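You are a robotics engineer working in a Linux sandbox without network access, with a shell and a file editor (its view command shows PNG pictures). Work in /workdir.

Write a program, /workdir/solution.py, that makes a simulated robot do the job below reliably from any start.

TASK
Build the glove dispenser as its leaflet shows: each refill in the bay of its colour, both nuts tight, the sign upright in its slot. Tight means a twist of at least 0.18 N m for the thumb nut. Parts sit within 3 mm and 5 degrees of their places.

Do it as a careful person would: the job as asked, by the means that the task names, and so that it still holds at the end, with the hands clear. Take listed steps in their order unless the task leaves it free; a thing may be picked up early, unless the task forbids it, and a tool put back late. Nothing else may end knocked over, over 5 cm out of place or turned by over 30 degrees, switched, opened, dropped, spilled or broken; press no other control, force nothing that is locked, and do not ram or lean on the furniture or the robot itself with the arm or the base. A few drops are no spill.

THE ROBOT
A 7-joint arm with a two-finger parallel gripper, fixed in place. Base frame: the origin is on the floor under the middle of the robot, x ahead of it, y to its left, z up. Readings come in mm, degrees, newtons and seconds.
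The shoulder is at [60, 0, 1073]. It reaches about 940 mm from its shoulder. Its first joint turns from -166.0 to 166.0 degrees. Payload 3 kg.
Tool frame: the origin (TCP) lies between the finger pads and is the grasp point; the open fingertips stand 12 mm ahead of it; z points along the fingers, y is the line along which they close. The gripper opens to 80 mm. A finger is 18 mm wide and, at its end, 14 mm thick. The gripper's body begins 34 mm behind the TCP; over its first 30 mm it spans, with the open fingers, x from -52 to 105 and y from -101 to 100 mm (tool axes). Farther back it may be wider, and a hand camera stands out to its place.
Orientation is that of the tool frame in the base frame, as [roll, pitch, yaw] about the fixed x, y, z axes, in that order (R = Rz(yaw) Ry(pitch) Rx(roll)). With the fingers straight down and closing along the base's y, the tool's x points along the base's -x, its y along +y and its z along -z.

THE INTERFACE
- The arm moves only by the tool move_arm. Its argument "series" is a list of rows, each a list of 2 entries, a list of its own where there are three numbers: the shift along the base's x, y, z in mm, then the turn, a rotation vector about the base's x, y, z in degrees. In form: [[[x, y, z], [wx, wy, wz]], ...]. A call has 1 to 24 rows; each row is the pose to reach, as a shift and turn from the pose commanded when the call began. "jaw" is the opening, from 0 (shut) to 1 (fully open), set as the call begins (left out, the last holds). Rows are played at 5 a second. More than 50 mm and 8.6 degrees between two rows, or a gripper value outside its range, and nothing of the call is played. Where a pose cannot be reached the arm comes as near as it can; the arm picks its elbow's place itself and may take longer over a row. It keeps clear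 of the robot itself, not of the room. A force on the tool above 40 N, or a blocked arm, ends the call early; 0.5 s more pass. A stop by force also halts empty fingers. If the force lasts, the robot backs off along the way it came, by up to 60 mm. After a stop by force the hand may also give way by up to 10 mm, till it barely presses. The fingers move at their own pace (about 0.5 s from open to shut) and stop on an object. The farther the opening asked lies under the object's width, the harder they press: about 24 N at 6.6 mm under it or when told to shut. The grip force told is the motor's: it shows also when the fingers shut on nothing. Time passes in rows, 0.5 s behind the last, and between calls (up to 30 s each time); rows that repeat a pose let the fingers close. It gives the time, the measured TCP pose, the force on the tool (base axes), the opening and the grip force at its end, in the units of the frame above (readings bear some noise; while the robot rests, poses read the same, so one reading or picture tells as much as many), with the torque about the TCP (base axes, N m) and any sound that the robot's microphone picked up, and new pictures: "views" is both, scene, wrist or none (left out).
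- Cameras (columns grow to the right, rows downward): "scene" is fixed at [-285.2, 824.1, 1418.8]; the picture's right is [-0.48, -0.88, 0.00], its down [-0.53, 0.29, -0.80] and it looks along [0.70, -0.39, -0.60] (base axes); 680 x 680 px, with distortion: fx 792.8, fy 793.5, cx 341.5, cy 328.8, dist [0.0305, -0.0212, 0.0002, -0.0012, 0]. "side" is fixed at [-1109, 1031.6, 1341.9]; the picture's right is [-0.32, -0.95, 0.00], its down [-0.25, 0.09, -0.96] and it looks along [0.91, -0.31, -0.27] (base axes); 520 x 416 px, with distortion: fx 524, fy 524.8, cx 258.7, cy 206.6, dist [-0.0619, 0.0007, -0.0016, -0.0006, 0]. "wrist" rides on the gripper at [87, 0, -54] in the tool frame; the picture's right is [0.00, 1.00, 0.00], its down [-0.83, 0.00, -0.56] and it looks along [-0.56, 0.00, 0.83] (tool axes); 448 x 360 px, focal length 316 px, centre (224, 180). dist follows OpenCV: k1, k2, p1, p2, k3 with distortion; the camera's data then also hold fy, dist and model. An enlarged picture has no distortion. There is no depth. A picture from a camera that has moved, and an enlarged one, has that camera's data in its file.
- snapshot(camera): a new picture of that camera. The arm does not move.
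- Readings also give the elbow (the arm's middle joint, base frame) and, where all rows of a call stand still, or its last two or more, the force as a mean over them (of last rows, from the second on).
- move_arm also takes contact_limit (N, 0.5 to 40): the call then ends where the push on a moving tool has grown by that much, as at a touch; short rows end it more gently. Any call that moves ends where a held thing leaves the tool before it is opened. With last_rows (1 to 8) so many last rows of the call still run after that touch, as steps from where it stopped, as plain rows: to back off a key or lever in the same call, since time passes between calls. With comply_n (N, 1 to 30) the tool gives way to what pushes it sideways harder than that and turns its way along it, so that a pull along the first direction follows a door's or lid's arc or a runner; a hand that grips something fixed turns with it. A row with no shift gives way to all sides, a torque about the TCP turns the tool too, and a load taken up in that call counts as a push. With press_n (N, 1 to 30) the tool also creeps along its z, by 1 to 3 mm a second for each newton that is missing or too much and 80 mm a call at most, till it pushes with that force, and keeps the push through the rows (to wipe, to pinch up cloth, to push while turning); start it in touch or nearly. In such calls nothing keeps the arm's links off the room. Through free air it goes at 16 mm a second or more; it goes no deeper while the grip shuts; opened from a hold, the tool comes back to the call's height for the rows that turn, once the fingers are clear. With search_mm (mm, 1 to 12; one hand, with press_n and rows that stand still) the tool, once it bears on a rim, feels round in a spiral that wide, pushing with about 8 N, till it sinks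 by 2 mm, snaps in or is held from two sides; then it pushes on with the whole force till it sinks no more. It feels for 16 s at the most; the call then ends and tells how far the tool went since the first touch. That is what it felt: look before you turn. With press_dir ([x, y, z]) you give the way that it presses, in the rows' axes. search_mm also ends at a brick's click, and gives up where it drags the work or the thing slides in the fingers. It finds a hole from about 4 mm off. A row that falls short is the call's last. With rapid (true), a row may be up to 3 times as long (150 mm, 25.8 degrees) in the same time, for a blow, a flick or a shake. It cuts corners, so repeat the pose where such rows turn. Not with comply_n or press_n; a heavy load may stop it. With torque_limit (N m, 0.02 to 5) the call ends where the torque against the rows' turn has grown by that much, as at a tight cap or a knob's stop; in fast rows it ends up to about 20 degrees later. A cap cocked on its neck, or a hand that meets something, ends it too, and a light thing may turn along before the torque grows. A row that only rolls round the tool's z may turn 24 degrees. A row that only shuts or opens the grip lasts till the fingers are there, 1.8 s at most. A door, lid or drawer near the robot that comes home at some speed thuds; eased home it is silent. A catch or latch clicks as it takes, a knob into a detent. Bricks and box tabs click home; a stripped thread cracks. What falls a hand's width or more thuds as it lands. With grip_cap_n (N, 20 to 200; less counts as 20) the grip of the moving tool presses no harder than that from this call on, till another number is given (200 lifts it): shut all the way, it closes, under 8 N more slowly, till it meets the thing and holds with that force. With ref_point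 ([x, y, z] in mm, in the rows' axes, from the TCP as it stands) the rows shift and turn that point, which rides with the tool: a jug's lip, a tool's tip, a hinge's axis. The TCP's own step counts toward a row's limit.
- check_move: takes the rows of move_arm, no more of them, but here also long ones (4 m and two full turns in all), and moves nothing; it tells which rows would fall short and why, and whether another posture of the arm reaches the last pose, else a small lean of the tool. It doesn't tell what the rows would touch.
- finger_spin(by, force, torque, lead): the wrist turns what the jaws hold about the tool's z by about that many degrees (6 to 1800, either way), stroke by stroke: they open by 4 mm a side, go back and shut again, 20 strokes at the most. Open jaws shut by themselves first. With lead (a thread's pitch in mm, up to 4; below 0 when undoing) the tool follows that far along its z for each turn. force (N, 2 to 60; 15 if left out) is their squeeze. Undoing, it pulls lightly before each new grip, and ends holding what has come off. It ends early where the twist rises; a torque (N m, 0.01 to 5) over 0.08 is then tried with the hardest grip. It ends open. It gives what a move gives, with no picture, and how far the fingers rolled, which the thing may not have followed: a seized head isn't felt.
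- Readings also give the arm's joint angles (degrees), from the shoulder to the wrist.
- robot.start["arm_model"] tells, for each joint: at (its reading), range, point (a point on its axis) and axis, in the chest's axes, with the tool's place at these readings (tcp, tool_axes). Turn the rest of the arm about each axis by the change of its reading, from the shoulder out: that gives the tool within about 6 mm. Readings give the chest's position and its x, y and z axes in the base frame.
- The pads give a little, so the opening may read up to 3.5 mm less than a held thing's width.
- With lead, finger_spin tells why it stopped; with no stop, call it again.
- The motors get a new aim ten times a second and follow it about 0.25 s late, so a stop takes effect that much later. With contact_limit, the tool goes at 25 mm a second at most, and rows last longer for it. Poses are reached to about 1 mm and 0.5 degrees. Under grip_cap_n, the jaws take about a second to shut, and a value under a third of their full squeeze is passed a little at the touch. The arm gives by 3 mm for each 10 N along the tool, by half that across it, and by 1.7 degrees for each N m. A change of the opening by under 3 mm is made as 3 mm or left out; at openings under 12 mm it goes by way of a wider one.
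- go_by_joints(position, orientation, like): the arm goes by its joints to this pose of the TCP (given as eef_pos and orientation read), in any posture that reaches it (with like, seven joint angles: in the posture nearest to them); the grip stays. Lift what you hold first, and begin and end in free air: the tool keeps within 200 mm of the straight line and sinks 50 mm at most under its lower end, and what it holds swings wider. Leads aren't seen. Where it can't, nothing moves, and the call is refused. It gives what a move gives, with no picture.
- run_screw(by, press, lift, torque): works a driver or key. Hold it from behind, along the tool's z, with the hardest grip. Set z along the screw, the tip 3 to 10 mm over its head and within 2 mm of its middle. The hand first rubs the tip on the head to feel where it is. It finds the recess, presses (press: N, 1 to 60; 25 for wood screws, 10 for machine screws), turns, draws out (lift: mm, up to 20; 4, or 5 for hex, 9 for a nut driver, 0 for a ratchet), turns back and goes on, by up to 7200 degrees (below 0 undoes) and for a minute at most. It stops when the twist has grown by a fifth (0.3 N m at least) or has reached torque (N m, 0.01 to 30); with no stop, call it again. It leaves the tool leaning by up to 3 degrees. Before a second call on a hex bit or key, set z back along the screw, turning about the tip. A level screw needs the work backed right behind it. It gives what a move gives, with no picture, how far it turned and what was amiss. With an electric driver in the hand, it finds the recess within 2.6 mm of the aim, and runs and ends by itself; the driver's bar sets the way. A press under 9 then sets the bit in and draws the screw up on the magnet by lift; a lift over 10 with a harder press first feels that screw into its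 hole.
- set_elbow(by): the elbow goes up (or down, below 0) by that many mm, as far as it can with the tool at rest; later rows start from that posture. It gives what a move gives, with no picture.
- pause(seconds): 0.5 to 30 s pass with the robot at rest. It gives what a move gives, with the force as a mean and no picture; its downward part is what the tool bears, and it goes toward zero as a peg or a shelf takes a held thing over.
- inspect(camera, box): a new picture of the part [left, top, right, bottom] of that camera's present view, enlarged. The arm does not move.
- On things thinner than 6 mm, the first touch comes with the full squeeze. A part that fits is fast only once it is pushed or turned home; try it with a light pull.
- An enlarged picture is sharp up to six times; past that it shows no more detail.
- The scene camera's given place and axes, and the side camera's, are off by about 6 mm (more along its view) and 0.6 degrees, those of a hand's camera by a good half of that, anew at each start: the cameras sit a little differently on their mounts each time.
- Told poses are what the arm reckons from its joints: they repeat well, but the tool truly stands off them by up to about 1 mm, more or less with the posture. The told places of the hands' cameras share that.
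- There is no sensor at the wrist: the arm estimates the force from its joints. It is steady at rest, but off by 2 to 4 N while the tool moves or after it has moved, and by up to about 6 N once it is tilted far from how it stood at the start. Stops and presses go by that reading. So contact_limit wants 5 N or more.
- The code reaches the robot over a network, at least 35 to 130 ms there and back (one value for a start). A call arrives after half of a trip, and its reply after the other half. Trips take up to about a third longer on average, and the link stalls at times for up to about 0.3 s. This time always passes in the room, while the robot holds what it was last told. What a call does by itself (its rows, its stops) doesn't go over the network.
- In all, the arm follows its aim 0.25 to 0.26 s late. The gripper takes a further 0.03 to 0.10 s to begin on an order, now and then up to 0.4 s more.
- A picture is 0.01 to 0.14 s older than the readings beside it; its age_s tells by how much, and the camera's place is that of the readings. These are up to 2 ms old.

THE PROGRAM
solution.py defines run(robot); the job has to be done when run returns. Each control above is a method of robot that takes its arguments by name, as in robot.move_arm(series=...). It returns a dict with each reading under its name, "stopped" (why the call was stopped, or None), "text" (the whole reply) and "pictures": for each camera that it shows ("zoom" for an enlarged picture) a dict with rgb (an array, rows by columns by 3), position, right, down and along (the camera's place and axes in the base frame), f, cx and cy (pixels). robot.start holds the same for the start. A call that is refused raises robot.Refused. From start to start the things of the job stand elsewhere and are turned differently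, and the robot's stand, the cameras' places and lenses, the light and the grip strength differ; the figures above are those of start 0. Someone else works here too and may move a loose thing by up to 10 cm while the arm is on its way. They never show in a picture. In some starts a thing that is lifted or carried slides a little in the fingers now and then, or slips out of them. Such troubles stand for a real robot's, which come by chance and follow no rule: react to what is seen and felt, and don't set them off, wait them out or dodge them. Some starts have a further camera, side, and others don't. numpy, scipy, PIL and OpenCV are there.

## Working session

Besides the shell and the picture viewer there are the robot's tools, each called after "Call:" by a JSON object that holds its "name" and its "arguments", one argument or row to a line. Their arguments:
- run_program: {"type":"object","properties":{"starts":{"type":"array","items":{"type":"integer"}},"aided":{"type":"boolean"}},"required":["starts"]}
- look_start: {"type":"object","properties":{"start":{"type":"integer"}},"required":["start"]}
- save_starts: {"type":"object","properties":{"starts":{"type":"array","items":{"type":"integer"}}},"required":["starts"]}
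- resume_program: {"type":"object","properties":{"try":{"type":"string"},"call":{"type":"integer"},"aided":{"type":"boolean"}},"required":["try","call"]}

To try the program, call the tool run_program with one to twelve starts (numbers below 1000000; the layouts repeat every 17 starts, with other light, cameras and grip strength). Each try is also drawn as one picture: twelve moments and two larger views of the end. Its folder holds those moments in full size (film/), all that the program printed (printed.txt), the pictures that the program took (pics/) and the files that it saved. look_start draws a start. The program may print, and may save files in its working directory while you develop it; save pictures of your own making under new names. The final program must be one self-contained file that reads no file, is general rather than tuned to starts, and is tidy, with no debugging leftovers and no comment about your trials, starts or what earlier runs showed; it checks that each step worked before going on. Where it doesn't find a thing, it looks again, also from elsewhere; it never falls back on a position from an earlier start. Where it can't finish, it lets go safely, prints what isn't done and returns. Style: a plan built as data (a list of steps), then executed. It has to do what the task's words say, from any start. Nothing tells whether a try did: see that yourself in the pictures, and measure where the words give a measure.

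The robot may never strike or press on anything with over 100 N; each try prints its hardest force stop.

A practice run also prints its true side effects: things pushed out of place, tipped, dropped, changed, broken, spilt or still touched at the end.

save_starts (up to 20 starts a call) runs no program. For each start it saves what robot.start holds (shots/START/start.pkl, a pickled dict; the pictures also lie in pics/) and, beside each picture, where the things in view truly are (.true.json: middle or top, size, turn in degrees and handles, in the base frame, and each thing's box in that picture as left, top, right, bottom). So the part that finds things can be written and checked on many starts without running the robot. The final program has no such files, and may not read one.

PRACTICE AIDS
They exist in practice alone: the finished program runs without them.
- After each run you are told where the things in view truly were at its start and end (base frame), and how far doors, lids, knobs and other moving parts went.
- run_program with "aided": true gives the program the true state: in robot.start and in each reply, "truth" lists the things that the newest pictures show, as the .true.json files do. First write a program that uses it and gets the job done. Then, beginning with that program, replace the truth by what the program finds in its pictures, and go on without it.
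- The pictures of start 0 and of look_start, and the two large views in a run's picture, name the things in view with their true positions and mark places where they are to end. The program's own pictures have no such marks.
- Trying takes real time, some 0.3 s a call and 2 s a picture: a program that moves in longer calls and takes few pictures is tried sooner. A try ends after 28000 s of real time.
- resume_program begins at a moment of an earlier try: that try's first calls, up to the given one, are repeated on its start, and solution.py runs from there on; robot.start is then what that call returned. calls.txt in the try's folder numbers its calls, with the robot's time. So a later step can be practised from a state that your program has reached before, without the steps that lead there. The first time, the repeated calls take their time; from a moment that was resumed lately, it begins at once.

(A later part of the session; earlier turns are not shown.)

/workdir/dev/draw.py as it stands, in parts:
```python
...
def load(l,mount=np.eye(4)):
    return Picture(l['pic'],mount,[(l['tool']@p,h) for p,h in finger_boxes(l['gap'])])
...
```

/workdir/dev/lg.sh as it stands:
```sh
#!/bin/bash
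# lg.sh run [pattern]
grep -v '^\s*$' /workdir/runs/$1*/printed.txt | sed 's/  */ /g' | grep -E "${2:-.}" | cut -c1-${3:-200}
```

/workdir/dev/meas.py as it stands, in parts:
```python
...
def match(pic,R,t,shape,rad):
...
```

```bash
cd /workdir && ls runs/ | tr '\n' ' ' | cut -c1-1500; cat runs/025_start22/calls.txt | sed -n 105,120p; python - <<'E'
import json
d=json.load(open('/workdir/shots/5/pics/000_scene.true.json'))
print(json.dumps(d)[:3500])
E
```

```text
002_start6 003_start6 004_start6 005_start6 006_start3 007_start3 008_start3 009_start0 009_start1 009_start2 009_start3 009_start4 009_start5 009_start7 009_start8 009_start9 010_start0 011_start0 012_start0 013_start0 014_start0 015_start0 016_start0 017_start0 018_start0 019_start0 020_start0 021_start1 021_start2 021_start3 022_start1 022_start2 022_start3 022_start4 022_start5 022_start6 022_start7 022_start8 023_start10 023_start11 023_start12 023_start13 023_start14 023_start15 023_start16 023_start18 023_start19 023_start20 023_start21 023_start9 024_start10 024_start12 024_start9 025_start11 025_start12 025_start13 025_start14 025_start15 025_start16 025_start18 025_start19 025_start20 025_start21 025_start22 025_start9 
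105 155.8 s move_arm
106 157.0 s move_arm
107 158.7 s move_arm
108 160.1 s move_arm
109 161.4 s move_arm
110 162.5 s pause
111 162.7 s snapshot
112 167.0 s move_arm
113 168.3 s move_arm
114 169.5 s pause
115 170.6 s pause
116 170.8 s snapshot
117 172.4 s pause
118 174.3 s move_arm
119 176.4 s move_arm
120 177.5 s pause
{"time_s": 0.0, "things": [{"name": "dispenser base", "centre": [494.0, 514.0, 774.0], "size": [240.0, 174.0, 108.0], "yaw": -124.0, "tilt": 0, "foot_top_z": [720.0, 828.0], "box": [184, 272, 369, 419]}, {"name": "side cheek", "centre": [167.0, 625.0, 760.0], "size": [18.0, 120.0, 73.0], "yaw": -46.0, "tilt": 0, "foot_top_z": [724.0, 797.0], "box": [180, 478, 263, 567]}, {"name": "side cheek", "centre": [223.0, 567.0, 760.0], "size": [18.0, 120.0, 73.0], "yaw": -46.0, "tilt": 0, "foot_top_z": [724.0, 797.0], "box": [221, 441, 301, 526]}, {"name": "blue glove refill", "centre": [261.0, 752.0, 760.0], "size": [40.0, 116.0, 72.0], "yaw": -46.0, "tilt": 0, "foot_top_z": [724.0, 796.0], "box": [75, 432, 166, 525]}, {"name": "green glove refill", "centre": [307.0, 704.0, 760.0], "size": [40.0, 116.0, 72.0], "yaw": -46.0, "tilt": 0, "foot_top_z": [724.0, 796.0], "box": [112, 403, 199, 493]}, {"name": "orange glove refill", "centre": [353.0, 657.0, 760.0], "size": [40.0, 116.0, 72.0], "yaw": -46.0, "tilt": 0, "foot_top_z": [724.0, 796.0], "box": [147, 376, 231, 462]}, {"name": "keeper bar", "centre": [658.0, 348.0, 729.0], "size": [238.0, 24.0, 10.0], "yaw": 39.0, "tilt": 0, "foot_top_z": [724.0, 734.0], "box": [307, 247, 421, 316]}, {"name": "gloves sign", "centre": [767.0, 317.0, 791.0], "size": [150.0, 4.0, 135.0], "yaw": 39.0, "tilt": 0, "foot_top_z": [724.0, 859.0], "box": [336, 165, 404, 261]}, {"name": "thumb nut", "centre": [667.0, 242.0, 731.0], "size": [26.0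, 26.0, 15.0], "yaw": -51.0, "tilt": 0, "foot_top_z": [724.0, 739.0], "box": [413, 263, 428, 277]}, {"name": "thumb nut", "centre": [620.0, 204.0, 731.0], "size": [26.0, 26.0, 15.0], "yaw": -51.0, "tilt": 0, "foot_top_z": [724.0, 739.0], "box": [440, 277, 457, 291]}, {"name": "dispenser fittings tray", "centre": [688.0, 311.0, 729.0], "size": [200.0, 330.0, 18.0], "yaw": -51.0, "tilt": 0, "foot_top_z": [720.0, 738.0], "box": [275, 213, 487, 340]}]}
```

```bash
cd /workdir && python - <<'E'
import glob,re,json,numpy as np
for d in sorted(glob.glob('runs/02[1-5]_start*')):
    s=int(d.split('start')[1])
    seen={}
    t0={}
    for f in glob.glob(f'shots/{s%17}/pics/*.true.json'):
        for t in json.load(open(f))['things']:
            t0.setdefault(t['name'],[]).append(np.array(t['centre']))
    base=t0['dispenser base'][0]
    phase=''
    out=[]
    for l in open(d+'/printed.txt'):
        if l.startswith('> fit ') or l.startswith('> tighten'): phase=l.strip()
        m=re.match(r'\s+TRUE (.*?) \[(.*?)\] (\S+) (\S+)',l)
        if m and m[1] in t0:
            p=np.array(m[2].split(','),float)
            dist=min(np.linalg.norm((p-q)[:2]) for q in t0[m[1]])
            dz=min(abs(p[2]-q[2]) for q in t0[m[1]])
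            if dist>6 and (dz<2.5 or float(m[4])>30): out.append((phase,m[1],p.tolist(),round(dist),m[3],m[4]))
    print(d,len(out),out[:4])
E
```

```text
runs/021_start1 0 []
runs/021_start2 0 []
runs/021_start3 0 []
runs/022_start1 0 []
runs/022_start2 2 [('> fit cheek', 'dispenser base', [425.0, 436.0, 774.0], 10, '-48.0', '0'), ('> fit cheek', 'dispenser base', [421.0, 435.0, 774.0], 11, '-51.0', '0')]
runs/022_start3 0 []
runs/022_start4 2 [('> tighten thumb nut', 'dispenser base', [464.0, 514.0, 774.0], 7, '-138.0', '0'), ('> tighten thumb nut', 'dispenser base', [467.0, 513.0, 774.0], 7, '-139.0', '0')]
runs/022_start5 0 []
runs/022_start6 0 []
runs/022_start7 0 []
runs/022_start8 0 []
runs/023_start10 0 []
runs/023_start11 0 []
runs/023_start12 0 []
runs/023_start13 0 []
runs/023_start14 0 []
runs/023_start15 0 []
runs/023_start16 0 []
runs/023_start18 0 []
runs/023_start19 0 []
runs/023_start20 0 []
runs/023_start21 0 []
runs/023_start9 0 []
runs/024_start10 0 []
runs/024_start12 0 []
runs/024_start9 0 []
runs/025_start11 1 [('> fit keeper bar', 'keeper bar', [486.0, 397.0, 729.0], 11, '39.0', '0')]
runs/025_start12 0 []
runs/025_start13 0 []
runs/025_start14 0 []
runs/025_start15 0 []
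runs/025_start16 0 []
runs/025_start18 1 [('> fit orange refill', 'orange glove refill', [114.0, 780.0, 760.0], 51, '-36.0', '0')]
runs/025_start19 0 []
runs/025_start20 0 []
runs/025_start21 0 []
runs/025_start22 1 [('> fit blue refill', 'blue glove refill', [257.0, 722.0, 760.0], 30, '-45.0', '0')]
runs/025_start9 0 []
```

```bash
cd /workdir && python - <<'E'
import glob,re,json,numpy as np
for s in range(17):
    t0={}
    for f in sorted(glob.glob(f'shots/{s}/pics/*.true.json')):
        for t in json.load(open(f))['things']:
            l=t0.setdefault(t['name'],[])
            if not any(np.allclose(t['centre'],q) for q in l): l.append(np.array(t['centre']))
    b=t0['dispenser base'][0]; sh=np.array([60,0,0])
    az=lambda p:np.degrees(np.arctan2(p[1],p[0]-60)); r=lambda p:np.hypot(p[0]-60,p[1])
    row=f'{s:2d} base az{az(b):4.0f} r{r(b):4.0f} |'
    for n in ('side cheek','blue glove refill','green glove refill','orange glove refill','keeper bar','thumb nut','gloves sign'):
        for p in t0.get(n,[]): row+=f' {n.split()[0][:3]}({az(p)-az(b):3.0f},{r(p):3.0f})'
    print(row)
E
for s in 9 11 12 13 14 15 16 18 19 20 21 22; do echo -n "$s: "; awk '/^> survey/{f=1;n=0} f&&/move_a/{n++} f&&/ PARTS|^! survey/{print n; exit}' runs/025_start$s/printed.txt; done | tr '\n' ' '
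```

```text
 0 base az  52 r 609 | sid( 26,657) sid( 20,622) blu( 22,808) gre( 18,782) ora( 13,761) kee(-20,663) thu(-29,617) thu(-30,559) glo(-27,740)
 1 base az  72 r 660 | sid( 27,718) sid( 23,653) blu( 19,834) gre( 15,787) ora( 12,741) kee(-18,618) thu(-25,542) thu(-24,483) glo(-27,665)
 2 base az  51 r 574 | sid( 26,668) sid( 20,627) blu( 22,815) gre( 18,786) ora( 13,761) kee(-20,658) thu(-29,646) thu(-32,596) glo(-24,757)
 3 base az  55 r 656 | sid( 29,627) sid( 23,582) blu( 24,770) gre( 19,737) ora( 15,708) kee(-22,645) thu(-31,602) thu(-32,545) glo(-28,725)
 4 base az  52 r 661 | sid( 30,607) sid( 24,556) blu( 23,744) gre( 19,707) ora( 14,674) kee(-20,646) thu(-29,600) thu(-31,541) glo(-27,723)
 5 base az  50 r 673 | sid( 30,634) sid( 24,590) blu( 25,778) gre( 21,746) ora( 16,719) kee(-20,692) thu(-28,653) thu(-30,596) glo(-26,775)
 6 base az  51 r 656 | sid( 28,644) sid( 22,605) blu( 24,792) gre( 19,763) ora( 14,739) kee(-21,667) thu(-30,634) thu(-32,578) glo(-27,754)
 7 base az  47 r 674 | sid( 27,654) sid( 21,620) blu( 24,805) gre( 19,780) ora( 15,760) kee(-19,676) thu(-28,677) thu(-32,632) glo(-22,781)
 8 base az  46 r 604 | sid( 25,687) sid( 18,653) blu( 21,839) gre( 17,813) ora( 13,793) kee(-22,648) thu(-32,625) thu(-34,573) glo(-28,741)
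 9 base az  53 r 464 | sid( 34,543) sid( 27,492) blu( 26,681) gre( 21,645) ora( 16,615) kee(-29,500) thu(-41,477) thu(-45,425) glo(-36,592)
10 base az  57 r 588 | sid( 30,638) sid( 24,585) blu( 23,773) gre( 19,736) ora( 15,701) kee(-25,552) thu(-34,493) thu(-35,433) glo(-34,617)
11 base az  65 r 619 | sid( 29,666) sid( 25,605) blu( 21,789) gre( 18,744) ora( 14,703) kee(-21,583) thu(-30,522) thu(-31,462) glo(-30,647)
12 base az  67 r 602 | sid( 27,693) sid( 22,634) blu( 20,820) gre( 16,776) ora( 12,736) kee(-24,499) thu(-35,461) thu(-38,405) glo(-32,581)
13 base az  51 r 606 | sid( 26,674) sid( 20,640) blu( 23,825) gre( 19,800) ora( 14,780) kee(-21,649) thu(-30,628) thu(-33,575) glo(-26,742)
14 base az  56 r 642 | sid( 28,663) sid( 23,616) blu( 23,805) gre( 19,770) ora( 14,740) kee(-22,618) thu(-31,597) thu(-34,544) glo(-27,712)
15 base az  47 r 637 | sid( 30,579) sid( 22,543) blu( 25,730) gre( 20,703) ora( 15,682) kee(-21,602) thu(-31,603) thu(-35,559) glo(-25,706)
16 base az  37 r 619 | sid( 28,645) sid( 21,619) blu( 26,800) gre( 21,780) ora( 16,765) kee(-18,757) thu(-26,716) thu(-27,658) glo(-24,838)
9: 9 11: 6 12: 6 13: 3 14: 3 15: 5 16: 18 18: 5 19: 9 20: 3 21: 3 22: 3 
```

```bash
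cd /workdir && grep -l -i "left the tool\|leaves the tool\|no longer\|slipped\|lost" runs/*/printed.txt; for f in runs/02[1-5]*/printed.txt; do grep -v '^\s*$' $f | sed 's/  */ /g' | grep -E "^ #" | grep -E "stopped" | grep -v "changed by as much\|passed its limit" | cut -c1-260 | sed "s|^|$(dirname $f | xargs basename) |"; done | head -20
```

```text
runs/022_start1/printed.txt
runs/024_start12/printed.txt
022_start1  #239 t302 move_a 5 [[0.0, 0.0, 0.0], [0.0, 0.0, 0.0]] {'press_n': 10, 'search_mm': 3, 'press_dir': [0, 0, -1]} -> [270.8, 692.1, 817.4] F[-1.1, 1.9, -2.4] g23.7/25.1 q7 -137.1 ez 1198 stopped in row 5: it sank and bears again, or is held from two sides; the c
022_start1  #380 t808 move_a 19 [[44.6, 46.4, -0.8], [0.4, -0.4, -140.1]] -> [171.0, 592.4, 900.7] F[-0.3, -1.0, 0.0] g0.0/19.2 q7 -46.0 ez 1326 stopped in row 7: the held thing left the tool; the commanded pose is now the measured one
022_start2  #121 t205 move_a 5 [[0.0, 0.0, 0.0], [0.0, 0.0, 0.0]] {'press_n': 10, 'search_mm': 3, 'press_dir': [0, 0, -1]} -> [489.5, 349.5, 791.7] F[1.1, 0.3, 1.4] g18.1/24.1 q7 29.4 ez 1301 stopped in row 5: it sank and bears again, or is held from two sides; the comma
022_start4  #51 t73 move_a 5 [[0.0, 0.0, 0.0], [0.0, 0.0, 0.0]] {'press_n': 10, 'search_mm': 3, 'press_dir': [0, 0, -1]} -> [548.3, 595.4, 855.2] F[-0.8, 3.0, 1.1] g18.0/35.1 q7 -72.9 ez 1181 stopped in row 5: it sank and bears again, or is held from two sides; the comma
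022_start4  #54 t81 move_a 5 [[0.0, 0.0, 0.0], [0.0, 0.0, 0.0]] {'press_n': 10, 'search_mm': 3, 'press_dir': [0, 0, -1]} -> [551.2, 593.6, 808.4] F[-0.3, 1.1, 1.5] g18.0/35.0 q7 -75.1 ez 1156 stopped in row 5: it sank and bears again, or is held from two sides; the comma
022_start4  #57 t96 move_a 5 [[0.0, 0.0, 0.0], [0.0, 0.0, 0.0]] {'press_n': 10, 'search_mm': 3, 'press_dir': [0, 0, -1]} -> [549.7, 588.9, 793.1] F[-0.3, -0.1, 0.5] g18.0/35.2 q7 -76.5 ez 1151 stopped in row 5: it sank and bears again, or is held from two sides; the comm
022_start4  #59 t110 move_a 5 [[0.0, 0.0, 0.0], [0.0, 0.0, 0.0]] {'press_n': 10, 'search_mm': 3, 'press_dir': [0, 0, -1]} -> [547.2, 590.1, 792.7] F[-2.2, 2.6, 1.4] g18.0/34.8 q7 -76.3 ez 1151 stopped in row 5: it sank and bears again, or is held from two sides; the comm
022_start4  #61 t115 move_a 5 [[0.0, 0.0, 0.0], [0.0, 0.0, 0.0]] {'press_n': 10, 'search_mm': 3, 'press_dir': [0, 0, -1]} -> [546.6, 588.2, 792.9] F[-0.9, 2.7, 1.4] g18.0/34.7 q7 -76.9 ez 1156 stopped in row 5: it sank and bears again, or is held from two sides; the comm
022_start4  #252 t346 move_a 5 [[0.0, 0.0, 0.0], [0.0, 0.0, 0.0]] {'press_n': 10, 'search_mm': 3, 'press_dir': [0, 0, -1]} -> [458.4, 449.8, 817.4] F[-0.8, 1.2, 3.4] g23.6/34.9 q7 5.2 ez 1299 stopped in row 5: it sank and bears again, or is held from two sides; the comma
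022_start7  #80 t113 move_a 5 [[0.0, 0.0, 0.0], [0.0, 0.0, 0.0]] {'press_n': 10, 'search_mm': 3, 'press_dir': [0, 0, -1]} -> [606.3, 561.6, 795.3] F[0.8, -1.4, 0.0] g18.1/24.2 q7 -79.5 ez 1114 stopped in row 5: it sank and bears again, or is held from two sides; the comm
022_start7  #233 t301 move_a 5 [[0.0, 0.0, 0.0], [0.0, 0.0, 0.0]] {'press_n': 10, 'search_mm': 3, 'press_dir': [0, 0, -1]} -> [457.7, 491.7, 818.4] F[-0.2, -2.8, -0.7] g23.7/24.2 q7 17.4 ez 1278 stopped in row 5: it sank and bears again, or is held from two sides; the co
024_start10  #290 t381 move_a 5 [[0.0, 0.0, 0.0], [0.0, 0.0, 0.0]] {'press_n': 10, 'search_mm': 3, 'press_dir': [0, 0, -1]} -> [443.3, 469.3, 818.3] F[-1.5, -0.7, 1.6] g23.5/42.3 q7 -141.2 ez 1295 stopped in row 5: it sank and bears again, or is held from two sides; the c
024_start10  #494 t929 move_a 5 [[0.0, 0.0, 0.0], [0.0, 0.0, 0.0]] {'press_n': 10, 'search_mm': 3, 'press_dir': [0, 0, -1]} -> [423.4, 428.3, 859.4] F[-1.8, -0.6, -0.5] g4.0/42.9 q7 -159.0 ez 1332 stopped in row 5: it sank and bears again, or is held from two sides; the c
024_start10  #511 t994 move_a 5 [[0.0, 0.0, 0.0], [0.0, 0.0, 0.0]] {'press_n': 10, 'search_mm': 3, 'press_dir': [0, 0, -1]} -> [422.1, 421.6, 852.5] F[-1.1, -1.3, 1.6] g4.0/43.0 q7 -160.0 ez 1331 stopped in row 5: it sank and bears again, or is held from two sides; the co
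024_start12  #60 t89 move_a 5 [[0.0, 0.0, 25.0], [0.0, 0.0, 0.0]] -> [72.7, 634.0, 810.3] F[-1.2, 0.6, -0.9] g0.0/29.5 q7 58.9 ez 1271 stopped in row 5: the held thing left the tool; the commanded pose is now the measured one
024_start12  #144 t203 move_a 6 [[0.0, 0.0, 135.7], [0.0, 0.0, 0.0]] -> [16.4, 692.5, 906.5] F[0.6, -0.8, -1.5] g0.0/27.2 q7 61.8 ez 1272 stopped in row 4: the held thing left the tool; the commanded pose is now the measured one
024_start9  #314 t388 move_a 5 [[0.0, 0.0, 0.0], [0.0, 0.0, 0.0]] {'press_n': 10, 'search_mm': 3, 'press_dir': [0, 0, -1]} -> [281.3, 340.1, 818.4] F[0.6, -1.6, 1.8] g23.5/41.2 q7 -14.7 ez 1368 stopped in row 5: it sank and bears again, or is held from two sides; the com
025_start11  #334 t440 move_a 5 [[0.0, 0.0, 0.0], [0.0, 0.0, 0.0]] {'press_n': 10, 'search_mm': 3, 'press_dir': [0, 0, -1]} -> [277.4, 673.2, 837.0] F[0.2, -0.3, 2.0] g24.8/21.7 q7 -140.1 ez 1235 stopped in row 5: it sank and bears again, or is held from two sides; the co
```

```bash
cd /workdir && for s in 9 13; do echo "=== $s"; dev/lg.sh 025_start$s/../025_start$s "." 1 >/dev/null 2>&1; grep -v '^\s*$' runs/025_start$s/printed.txt | sed 's/  */ /g' | awk '/^> fit keeper/{f=1} /^> fit left thumb/{f=0} f' | grep -v "^ #\|TEXT\|refit_base\|refine_base" | cut -c1-150 | awk '/^> line_up/{g=1} g' | head -48; done
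```

```text
=== 9
> line_up
 TRUE keeper bar [516.0, 206.0, 890.0] 40.0 0
 TRUE keeper bar [322.0, 377.0, 890.0] 73.0 0
 FIT55 see_load x1 sup 0.99 col 1.00 seen 0.40 moved [-1.22 0.57 1.55 -0.89 -0. 0.74] at [323.63 377.19 891.8 ] yaw 163.54 pics [288, 290]
 TRUE keeper bar [322.0, 375.0, 845.0] 72.0 1
 FIT57 see_load x1 sup 0.98 col 1.00 seen 0.40 moved [-0.06 -0.28 0.05 -0.16 -0.01 -0.03] at [323.49 375.8 847.25] yaw 162.61 pics [293, 295]
> insert
 TRUE keeper bar [297.0, 383.0, 842.0] 72.0 1
 TRUE keeper bar [297.0, 383.0, 836.0] 72.0 1
 TRUE keeper bar [297.0, 383.0, 831.0] 72.0 2
 OFF [-0.24 -0.36 20.63 -0.65 0.07 -0.03]
 TRUE keeper bar [297.0, 383.0, 827.0] 72.0 4
 FIT60 see_load x1 sup 0.98 col 1.00 seen 0.40 moved [-0.01 0.2 2.31 -3.35 0.03 0.01] at [298.83 383.95 827.92] yaw 162.62 pics [308]
 OFF [-0.16 -0.03 16.94 -3.3 0.29 -0. ]
! insert: Trouble the keeper bar does not go into its place
> recover
 TRUE keeper bar [297.0, 382.0, 890.0] 72.0 4
> fit keeper bar
> line_up
 FIT61 see_load x1 sup 0.98 col 1.00 seen 0.40 moved [ 0.04 -0.05 1.44 -0.8 -0.1 -0.19] at [323.29 377.12 891.9 ] yaw 162.62 pics [313, 315]
 FIT63 see_load x1 sup 0.91 col 1.00 seen 0.40 moved [-0.27 -0.27 -0.3 0.03 0.03 0.04] at [323.9 375.69 846.83] yaw 162.67 pics [318, 320]
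> insert
 TRUE keeper bar [297.0, 383.0, 838.0] 72.0 1
 OFF [-0.07 -0.72 21.07 -0.71 0.3 -0. ]
 FIT66 see_load x1 sup 0.95 col 1.00 seen 0.38 moved [ 0.04 0.36 1.32 -2.32 0.01 -0.11] at [298.03 384.23 827.34] yaw 162.81 pics [331]
 OFF [ 0.6 -0.05 16.37 -2.53 0.4 0.11]
! insert: Trouble the keeper bar does not go into its place
> recover
 TRUE keeper bar [297.0, 383.0, 887.0] 72.0 3
> fit keeper bar
> line_up
 FIT67 see_load x1 sup 0.99 col 1.00 seen 0.38 moved [-0.09 -0.25 0.61 -0.32 -0.04 -0.14] at [322.99 376.57 891.51] yaw 162.73 pics [336, 338]
 TRUE keeper bar [322.0, 375.0, 847.0] 72.0 0
 FIT69 see_load x1 sup 0.92 col 1.00 seen 0.38 moved [-0.11 -0.01 0.07 -0.06 -0.06 -0.11] at [323.63 376.01 847.34] yaw 162.35 pics [341, 343]
> insert
 TRUE keeper bar [296.0, 383.0, 829.0] 72.0 0
 OFF [ 0.81 0.08 18.87 0.07 -0.14 0.01]
 TRUE keeper bar [296.0, 384.0, 818.0] 72.0 1
 OFF [ 0.3 -0.27 7.66 -0.73 -0.14 -0.09]
 TRUE keeper bar [296.0, 383.0, 815.0] 72.0 3
 FIT72 see_load x1 sup 0.88 col 1.00 seen 0.32 moved [-0.12 0.08 0.78 -1.41 0.01 0.01] at [298.35 384.27 815.06] yaw 162.47 pics [356]
 OFF [ 0.42 -0.14 4.38 -1.84 -0.03 -0.17]
> straighten
 OFF [ 0.4 -0.27 7.04 -0.14 0.15 -0.03]
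 OFF [ 0.4 -0.27 7.04 -0.14 0.15 -0.03]
 FIT73 see_load x1 sup 0.93 col 1.00 seen 0.33 moved [-0.11 0.48 0.19 -1.1 0.01 0.07] at [298.5 383.49 813.19] yaw 162.94 pics [361]
 OFF [ 0.05 0.56 2.52 -0.63 -0.04 0.31]
> let_go
=== 13
> line_up
 TRUE keeper bar [621.0, 326.0, 890.0] 49.0 0
 TRUE keeper bar [454.0, 481.0, 891.0] 130.0 0
 FIT60 see_load x1 sup 0.99 col 1.00 seen 0.43 moved [ 0.39 -1.45 1.44 -0.9 -0.02 -0.13] at [454.43 479.89 891.25] yaw -139.93 pics [312, 314]
 TRUE keeper bar [455.0, 481.0, 844.0] 131.0 1
 FIT62 see_load x1 sup 0.98 col 1.00 seen 0.43 moved [ 0.12 0.31 0.39 -0.29 0.02 0.03] at [455.52 479.88 844.98] yaw -139.50 pics [317, 319]
> insert
 TRUE keeper bar [474.0, 498.0, 841.0] 131.0 1
 TRUE keeper bar [474.0, 498.0, 837.0] 131.0 1
 TRUE keeper bar [475.0, 497.0, 831.0] 131.0 1
 OFF [ 0.12 0.67 20.27 -0.58 0.13 0.05]
 TRUE keeper bar [475.0, 497.0, 822.0] 131.0 6
 OFF [ 0.07 0.3 7.47 -0.58 0.13 0.05]
 FIT65 see_load x3 sup 0.89 col 1.00 seen 0.39 moved [ 0.08 0.23 5.5 -6.68 -0.01 -0.04] at [475.1 496. 821.94] yaw -139.04 pics [328]
 OFF [-0.12 0.57 12.69 -7.06 0.12 0.02]
! insert: Trouble the keeper bar does not go into its place
> recover
 TRUE keeper bar [475.0, 496.0, 888.0] 131.0 6
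> fit keeper bar
> line_up
 TRUE keeper bar [455.0, 480.0, 890.0] 132.0 1
 FIT66 see_load x1 sup 0.99 col 1.00 seen 0.41 moved [0.06 0.31 0.32 0.31 0.01 0.1 ] at [454.98 479.19 889.94] yaw -138.63 pics [333, 335]
 FIT68 see_load x1 sup 0.94 col 1.00 seen 0.41 moved [ 0.12 -0.26 -0.32 -0.14 -0.01 0.11] at [454.91 480.28 844.8 ] yaw -139.38 pics [338, 340]
> insert
 TRUE keeper bar [476.0, 497.0, 842.0] 131.0 1
 TRUE keeper bar [476.0, 499.0, 837.0] 131.0 1
 TRUE keeper bar [475.0, 498.0, 828.0] 131.0 1
 OFF [-0.06 -0.09 18.72 -0.1 -0.12 0.03]
 TRUE keeper bar [476.0, 498.0, 815.0] 131.0 1
 OFF [-0.31 0.22 6.32 -0.1 -0.12 0.03]
 TRUE keeper bar [476.0, 498.0, 810.0] 131.0 0
 FIT71 see_load x1 sup 0.92 col 1.00 seen 0.38 moved [ 0.15 0.23 -0.73 -0.05 0.02 -0.04] at [476.09 496.88 808.74] yaw -139.49 pics [348]
 OFF [-0.46 0.53 -0.14 -0.35 0.01 0.01]
> let_go
> check_seat keeper bar
 FIT73 seen_in_seat x1 sup 0.86 col 1.00 seen 0.93 moved [-0.39 0.94 0.57 0.34 -0.06 0.11] at [476.13 496.4 809.6 ] yaw -139.34 pics [357]
 SEAT keeper bar [-0.39 0.94 0.57 0.34 -0.06 0.11]
```

```bash
cd /workdir && grep -v '^\s*$' runs/022_start1/printed.txt | sed 's/  */ /g' | grep -B12 -A14 "#380 " | grep -v TEXT | cut -c1-190; echo ======; grep -v '^\s*$' runs/024_start12/printed.txt | sed 's/  */ /g' | grep -B7 -A7 -E "#60 |#144 " | cut -c1-230
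```

```text
 TRUE orange glove refill [279.0, 662.0, 786.0] 51.0 18
 TRUE keeper bar [219.0, 653.0, 846.0] -129.0 18
 TRUE thumb nut [156.0, 576.0, 891.0] 135.0 18
 #379 t806 move_a 2 [[0.0, 0.0, 44.7], [0.0, 0.0, 0.0]] -> [155.8, 576.1, 901.3] F[-1.8, -2.4, -9.7] g25.8/24.9 q7 -87.6 ez 1330 
 TRUE dispenser base [261.0, 630.0, 774.0] 40.0 0
 TRUE side cheek [344.0, 700.0, 768.0] 40.0 0
 TRUE side cheek [178.0, 559.0, 768.0] 40.0 0
 TRUE blue glove refill [215.0, 590.0, 768.0] 41.0 0
 TRUE green glove refill [260.0, 630.0, 768.0] 40.0 0
 TRUE orange glove refill [306.0, 669.0, 768.0] 40.0 0
 TRUE keeper bar [232.0, 663.0, 810.0] -140.0 0
 TRUE thumb nut [149.0, 593.0, 822.0] 125.0 0
 #380 t808 move_a 19 [[44.6, 46.4, -0.8], [0.4, -0.4, -140.1]] -> [171.0, 592.4, 900.7] F[-0.3, -1.0, 0.0] g0.0/19.2 q7 -46.0 ez 1326 stopped in row 7: the held thing left the tool; the comm
! line_up: stopped in row 7: the held thing left the tool; the commanded pose is now the measured one
! fit: stopped in row 7: the held thing left the tool; the commanded pose is now the measured one
> recover
 #381 t808 move_a 1 [[0.0, 0.0, 0.0], [0.0, 0.0, 0.0]] -> [171.1, 592.2, 900.7] F[-0.2, -1.5, 0.6] g0.0/19.1 q7 -46.0 ez 1327 
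 #382 t810 move_a 2 [[0.0, 0.0, 0.0], [0.0, 0.0, 0.0]] {'jaw': 0.15} -> [171.0, 592.3, 900.8] F[-0.1, -1.4, 0.5] g12.0/0.0 q7 -46.0 ez 1327 
 #383 t810 move_a 1 [[0.0, 0.0, 5.0], [0.0, 0.0, 0.0]] -> [171.0, 591.9, 905.8] F[-0.8, -1.8, 1.3] g12.0/0.0 q7 -46.3 ez 1329 
> fit thumb nut
> choose thumb nut
> find_again thumb nut
 #384 t813 move_a 9 [[-7.9, -38.4, 100.6], [-18.2, -6.2, -59.1]] {'jaw': 1.0} -> [162.3, 554.2, 1006.7] F[-1.3, -1.8, -0.5] g79.8/0.1 q7 6.2 ez 1349 
 #386 t816 move_a 11 [[44.1, 20.3, -0.3], [-0.3, -0.0, 75.2]] {'jaw': 1.0} -> [207.0, 574.1, 1006.6] F[-3.0, -0.7, 0.2] g79.8/0.1 q7 -57.9 ez 1356 
 #388 t822 move_a 21 [[-75.4, 15.8, -0.2], [0.2, -0.0, -150.3]] {'jaw': 1.0} -> [131.8, 590.3, 1006.5] F[1.9, -0.8, 0.8] g79.8/0.0 q7 68.5 ez 1358 
> survey
======
 #53 t81 pause {'seconds': 0.5} -> [72.9, 633.9, 816.6] F[-0.3, -0.3, 1.6] g35.9/0.0 q7 58.9 ez 1275 
 FIT2 see_loose x1 sup 1.00 col 1.00 seen 1.00 moved [ 0.21 -0.21 0.17 -0.07 -0. -0.02] at [ 72.2 634.08 759.98] yaw 133.59 pics [54]
 #55 t83 move_a 2 [[0.0, 0.0, 0.0], [-0.2, 0.0, -0.0]] -> [72.9, 633.8, 816.6] F[-0.3, -0.2, 1.7] g35.9/0.1 q7 58.9 ez 1275 
 #56 t84 move_a 2 [[0.0, 0.0, 0.0], [-0.2, 0.0, -0.0]] -> [72.9, 634.0, 816.6] F[-0.2, -0.6, 0.8] g35.9/0.1 q7 58.7 ez 1274 
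 #57 t84 move_a 2 [[-0.4, 0.0, -0.0], [0.0, 0.0, 0.0]] -> [71.8, 633.9, 816.4] F[0.3, -0.7, 0.0] g35.9/0.0 q7 58.8 ez 1274 
 #58 t86 move_a 7 [[-0.0, -0.0, -30.9], [0.0, 0.0, 0.0]] {'contact_limit': 7} -> [72.5, 633.8, 785.6] F[-0.5, -0.5, 1.2] g35.9/0.1 q7 59.7 ez 1257 
 #59 t88 move_a 2 [[0.0, 0.0, 0.0], [0.0, 0.0, 0.0]] {'jaw': 0.0} -> [72.7, 633.4, 785.3] F[-1.2, -0.7, 1.0] g17.9/38.0 q7 59.8 ez 1257 
 #60 t89 move_a 5 [[0.0, 0.0, 25.0], [0.0, 0.0, 0.0]] -> [72.7, 634.0, 810.3] F[-1.2, 0.6, -0.9] g0.0/29.5 q7 58.9 ez 1271 stopped in row 5: the held thing left the tool; the commanded pose is now the measured one
 TEXT wrist_torque: [-0.16, -0.11, 0.07] | stopped in row 5: the held thing left the tool; the commanded pose is now the measured one
! take: Trouble stopped in row 5: the held thing left the tool; the commanded pose is now the measured one
> recover
 #61 t90 pause {'seconds': 0.5} -> [72.7, 634.0, 810.4] F[-0.9, 0.9, -0.8] g0.0/29.0 q7 58.9 ez 1271 
 #62 t92 move_a 2 [[0.0, 0.0, 0.0], [0.0, 0.0, 0.0]] {'jaw': 0.15} -> [72.6, 634.0, 810.4] F[-0.9, 0.9, -0.8] g12.1/0.1 q7 58.9 ez 1271 
 #63 t94 move_a 11 [[0.0, 0.0, 80.7], [0.0, 0.0, 0.0]] -> [72.6, 633.4, 891.1] F[0.2, -0.4, -1.1] g12.1/0.1 q7 56.1 ez 1309 
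> fit left cheek
--
 #140 t197 move_a 2 [[0.0, 0.0, 0.0], [-0.2, -0.1, -0.2]] -> [16.5, 693.3, 816.4] F[-0.5, -1.0, 1.0] g36.3/0.0 q7 63.1 ez 1231 
 #141 t199 move_a 7 [[-0.0, -0.0, -31.3], [0.0, 0.0, 0.0]] {'contact_limit': 7} -> [16.1, 693.2, 784.5] F[-0.8, 0.4, 1.8] g36.3/0.0 q7 63.6 ez 1214 
 #142 t200 move_a 2 [[0.0, 0.0, 0.0], [0.0, 0.0, 0.0]] {'jaw': 0.0} -> [16.2, 693.3, 784.5] F[-0.7, 0.7, 1.9] g17.9/38.5 q7 63.6 ez 1214 
 TRUE side cheek [16.0, 693.0, 786.0] -46.0 0
 #143 t202 move_a 5 [[0.0, 0.0, 25.0], [0.0, 0.0, 0.0]] -> [17.2, 693.3, 810.0] F[-1.1, 0.0, -2.6] g17.9/37.6 q7 63.1 ez 1228 
> line_up
 TRUE side cheek [18.0, 691.0, 761.0] -46.0 2
 #144 t203 move_a 6 [[0.0, 0.0, 135.7], [0.0, 0.0, 0.0]] -> [16.4, 692.5, 906.5] F[0.6, -0.8, -1.5] g0.0/27.2 q7 61.8 ez 1272 stopped in row 4: the held thing left the tool; the commanded pose is now the measured one
 TEXT wrist_torque: [0.01, -0.12, 0.01] | stopped in row 4: the held thing left the tool; the commanded pose is now the measured one
! line_up: Trouble stopped in row 4: the held thing left the tool; the commanded pose is now the measured one
> recover
 #145 t204 pause {'seconds': 0.5} -> [16.4, 692.5, 906.6] F[0.5, -0.4, -1.2] g0.0/27.3 q7 61.8 ez 1272 
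 #146 t205 move_a 2 [[0.0, 0.0, 0.0], [0.0, 0.0, 0.0]] {'jaw': 0.15} -> [16.4, 692.5, 906.6] F[0.4, -0.4, -1.3] g12.1/0.1 q7 61.8 ez 1272 
 #147 t206 move_a 1 [[0.0, 0.0, 5.0], [0.0, 0.0, 0.0]] -> [16.5, 692.7, 911.5] F[0.0, -1.4, -2.6] g12.1/0.0 q7 61.7 ez 1274 
> fit right cheek
```

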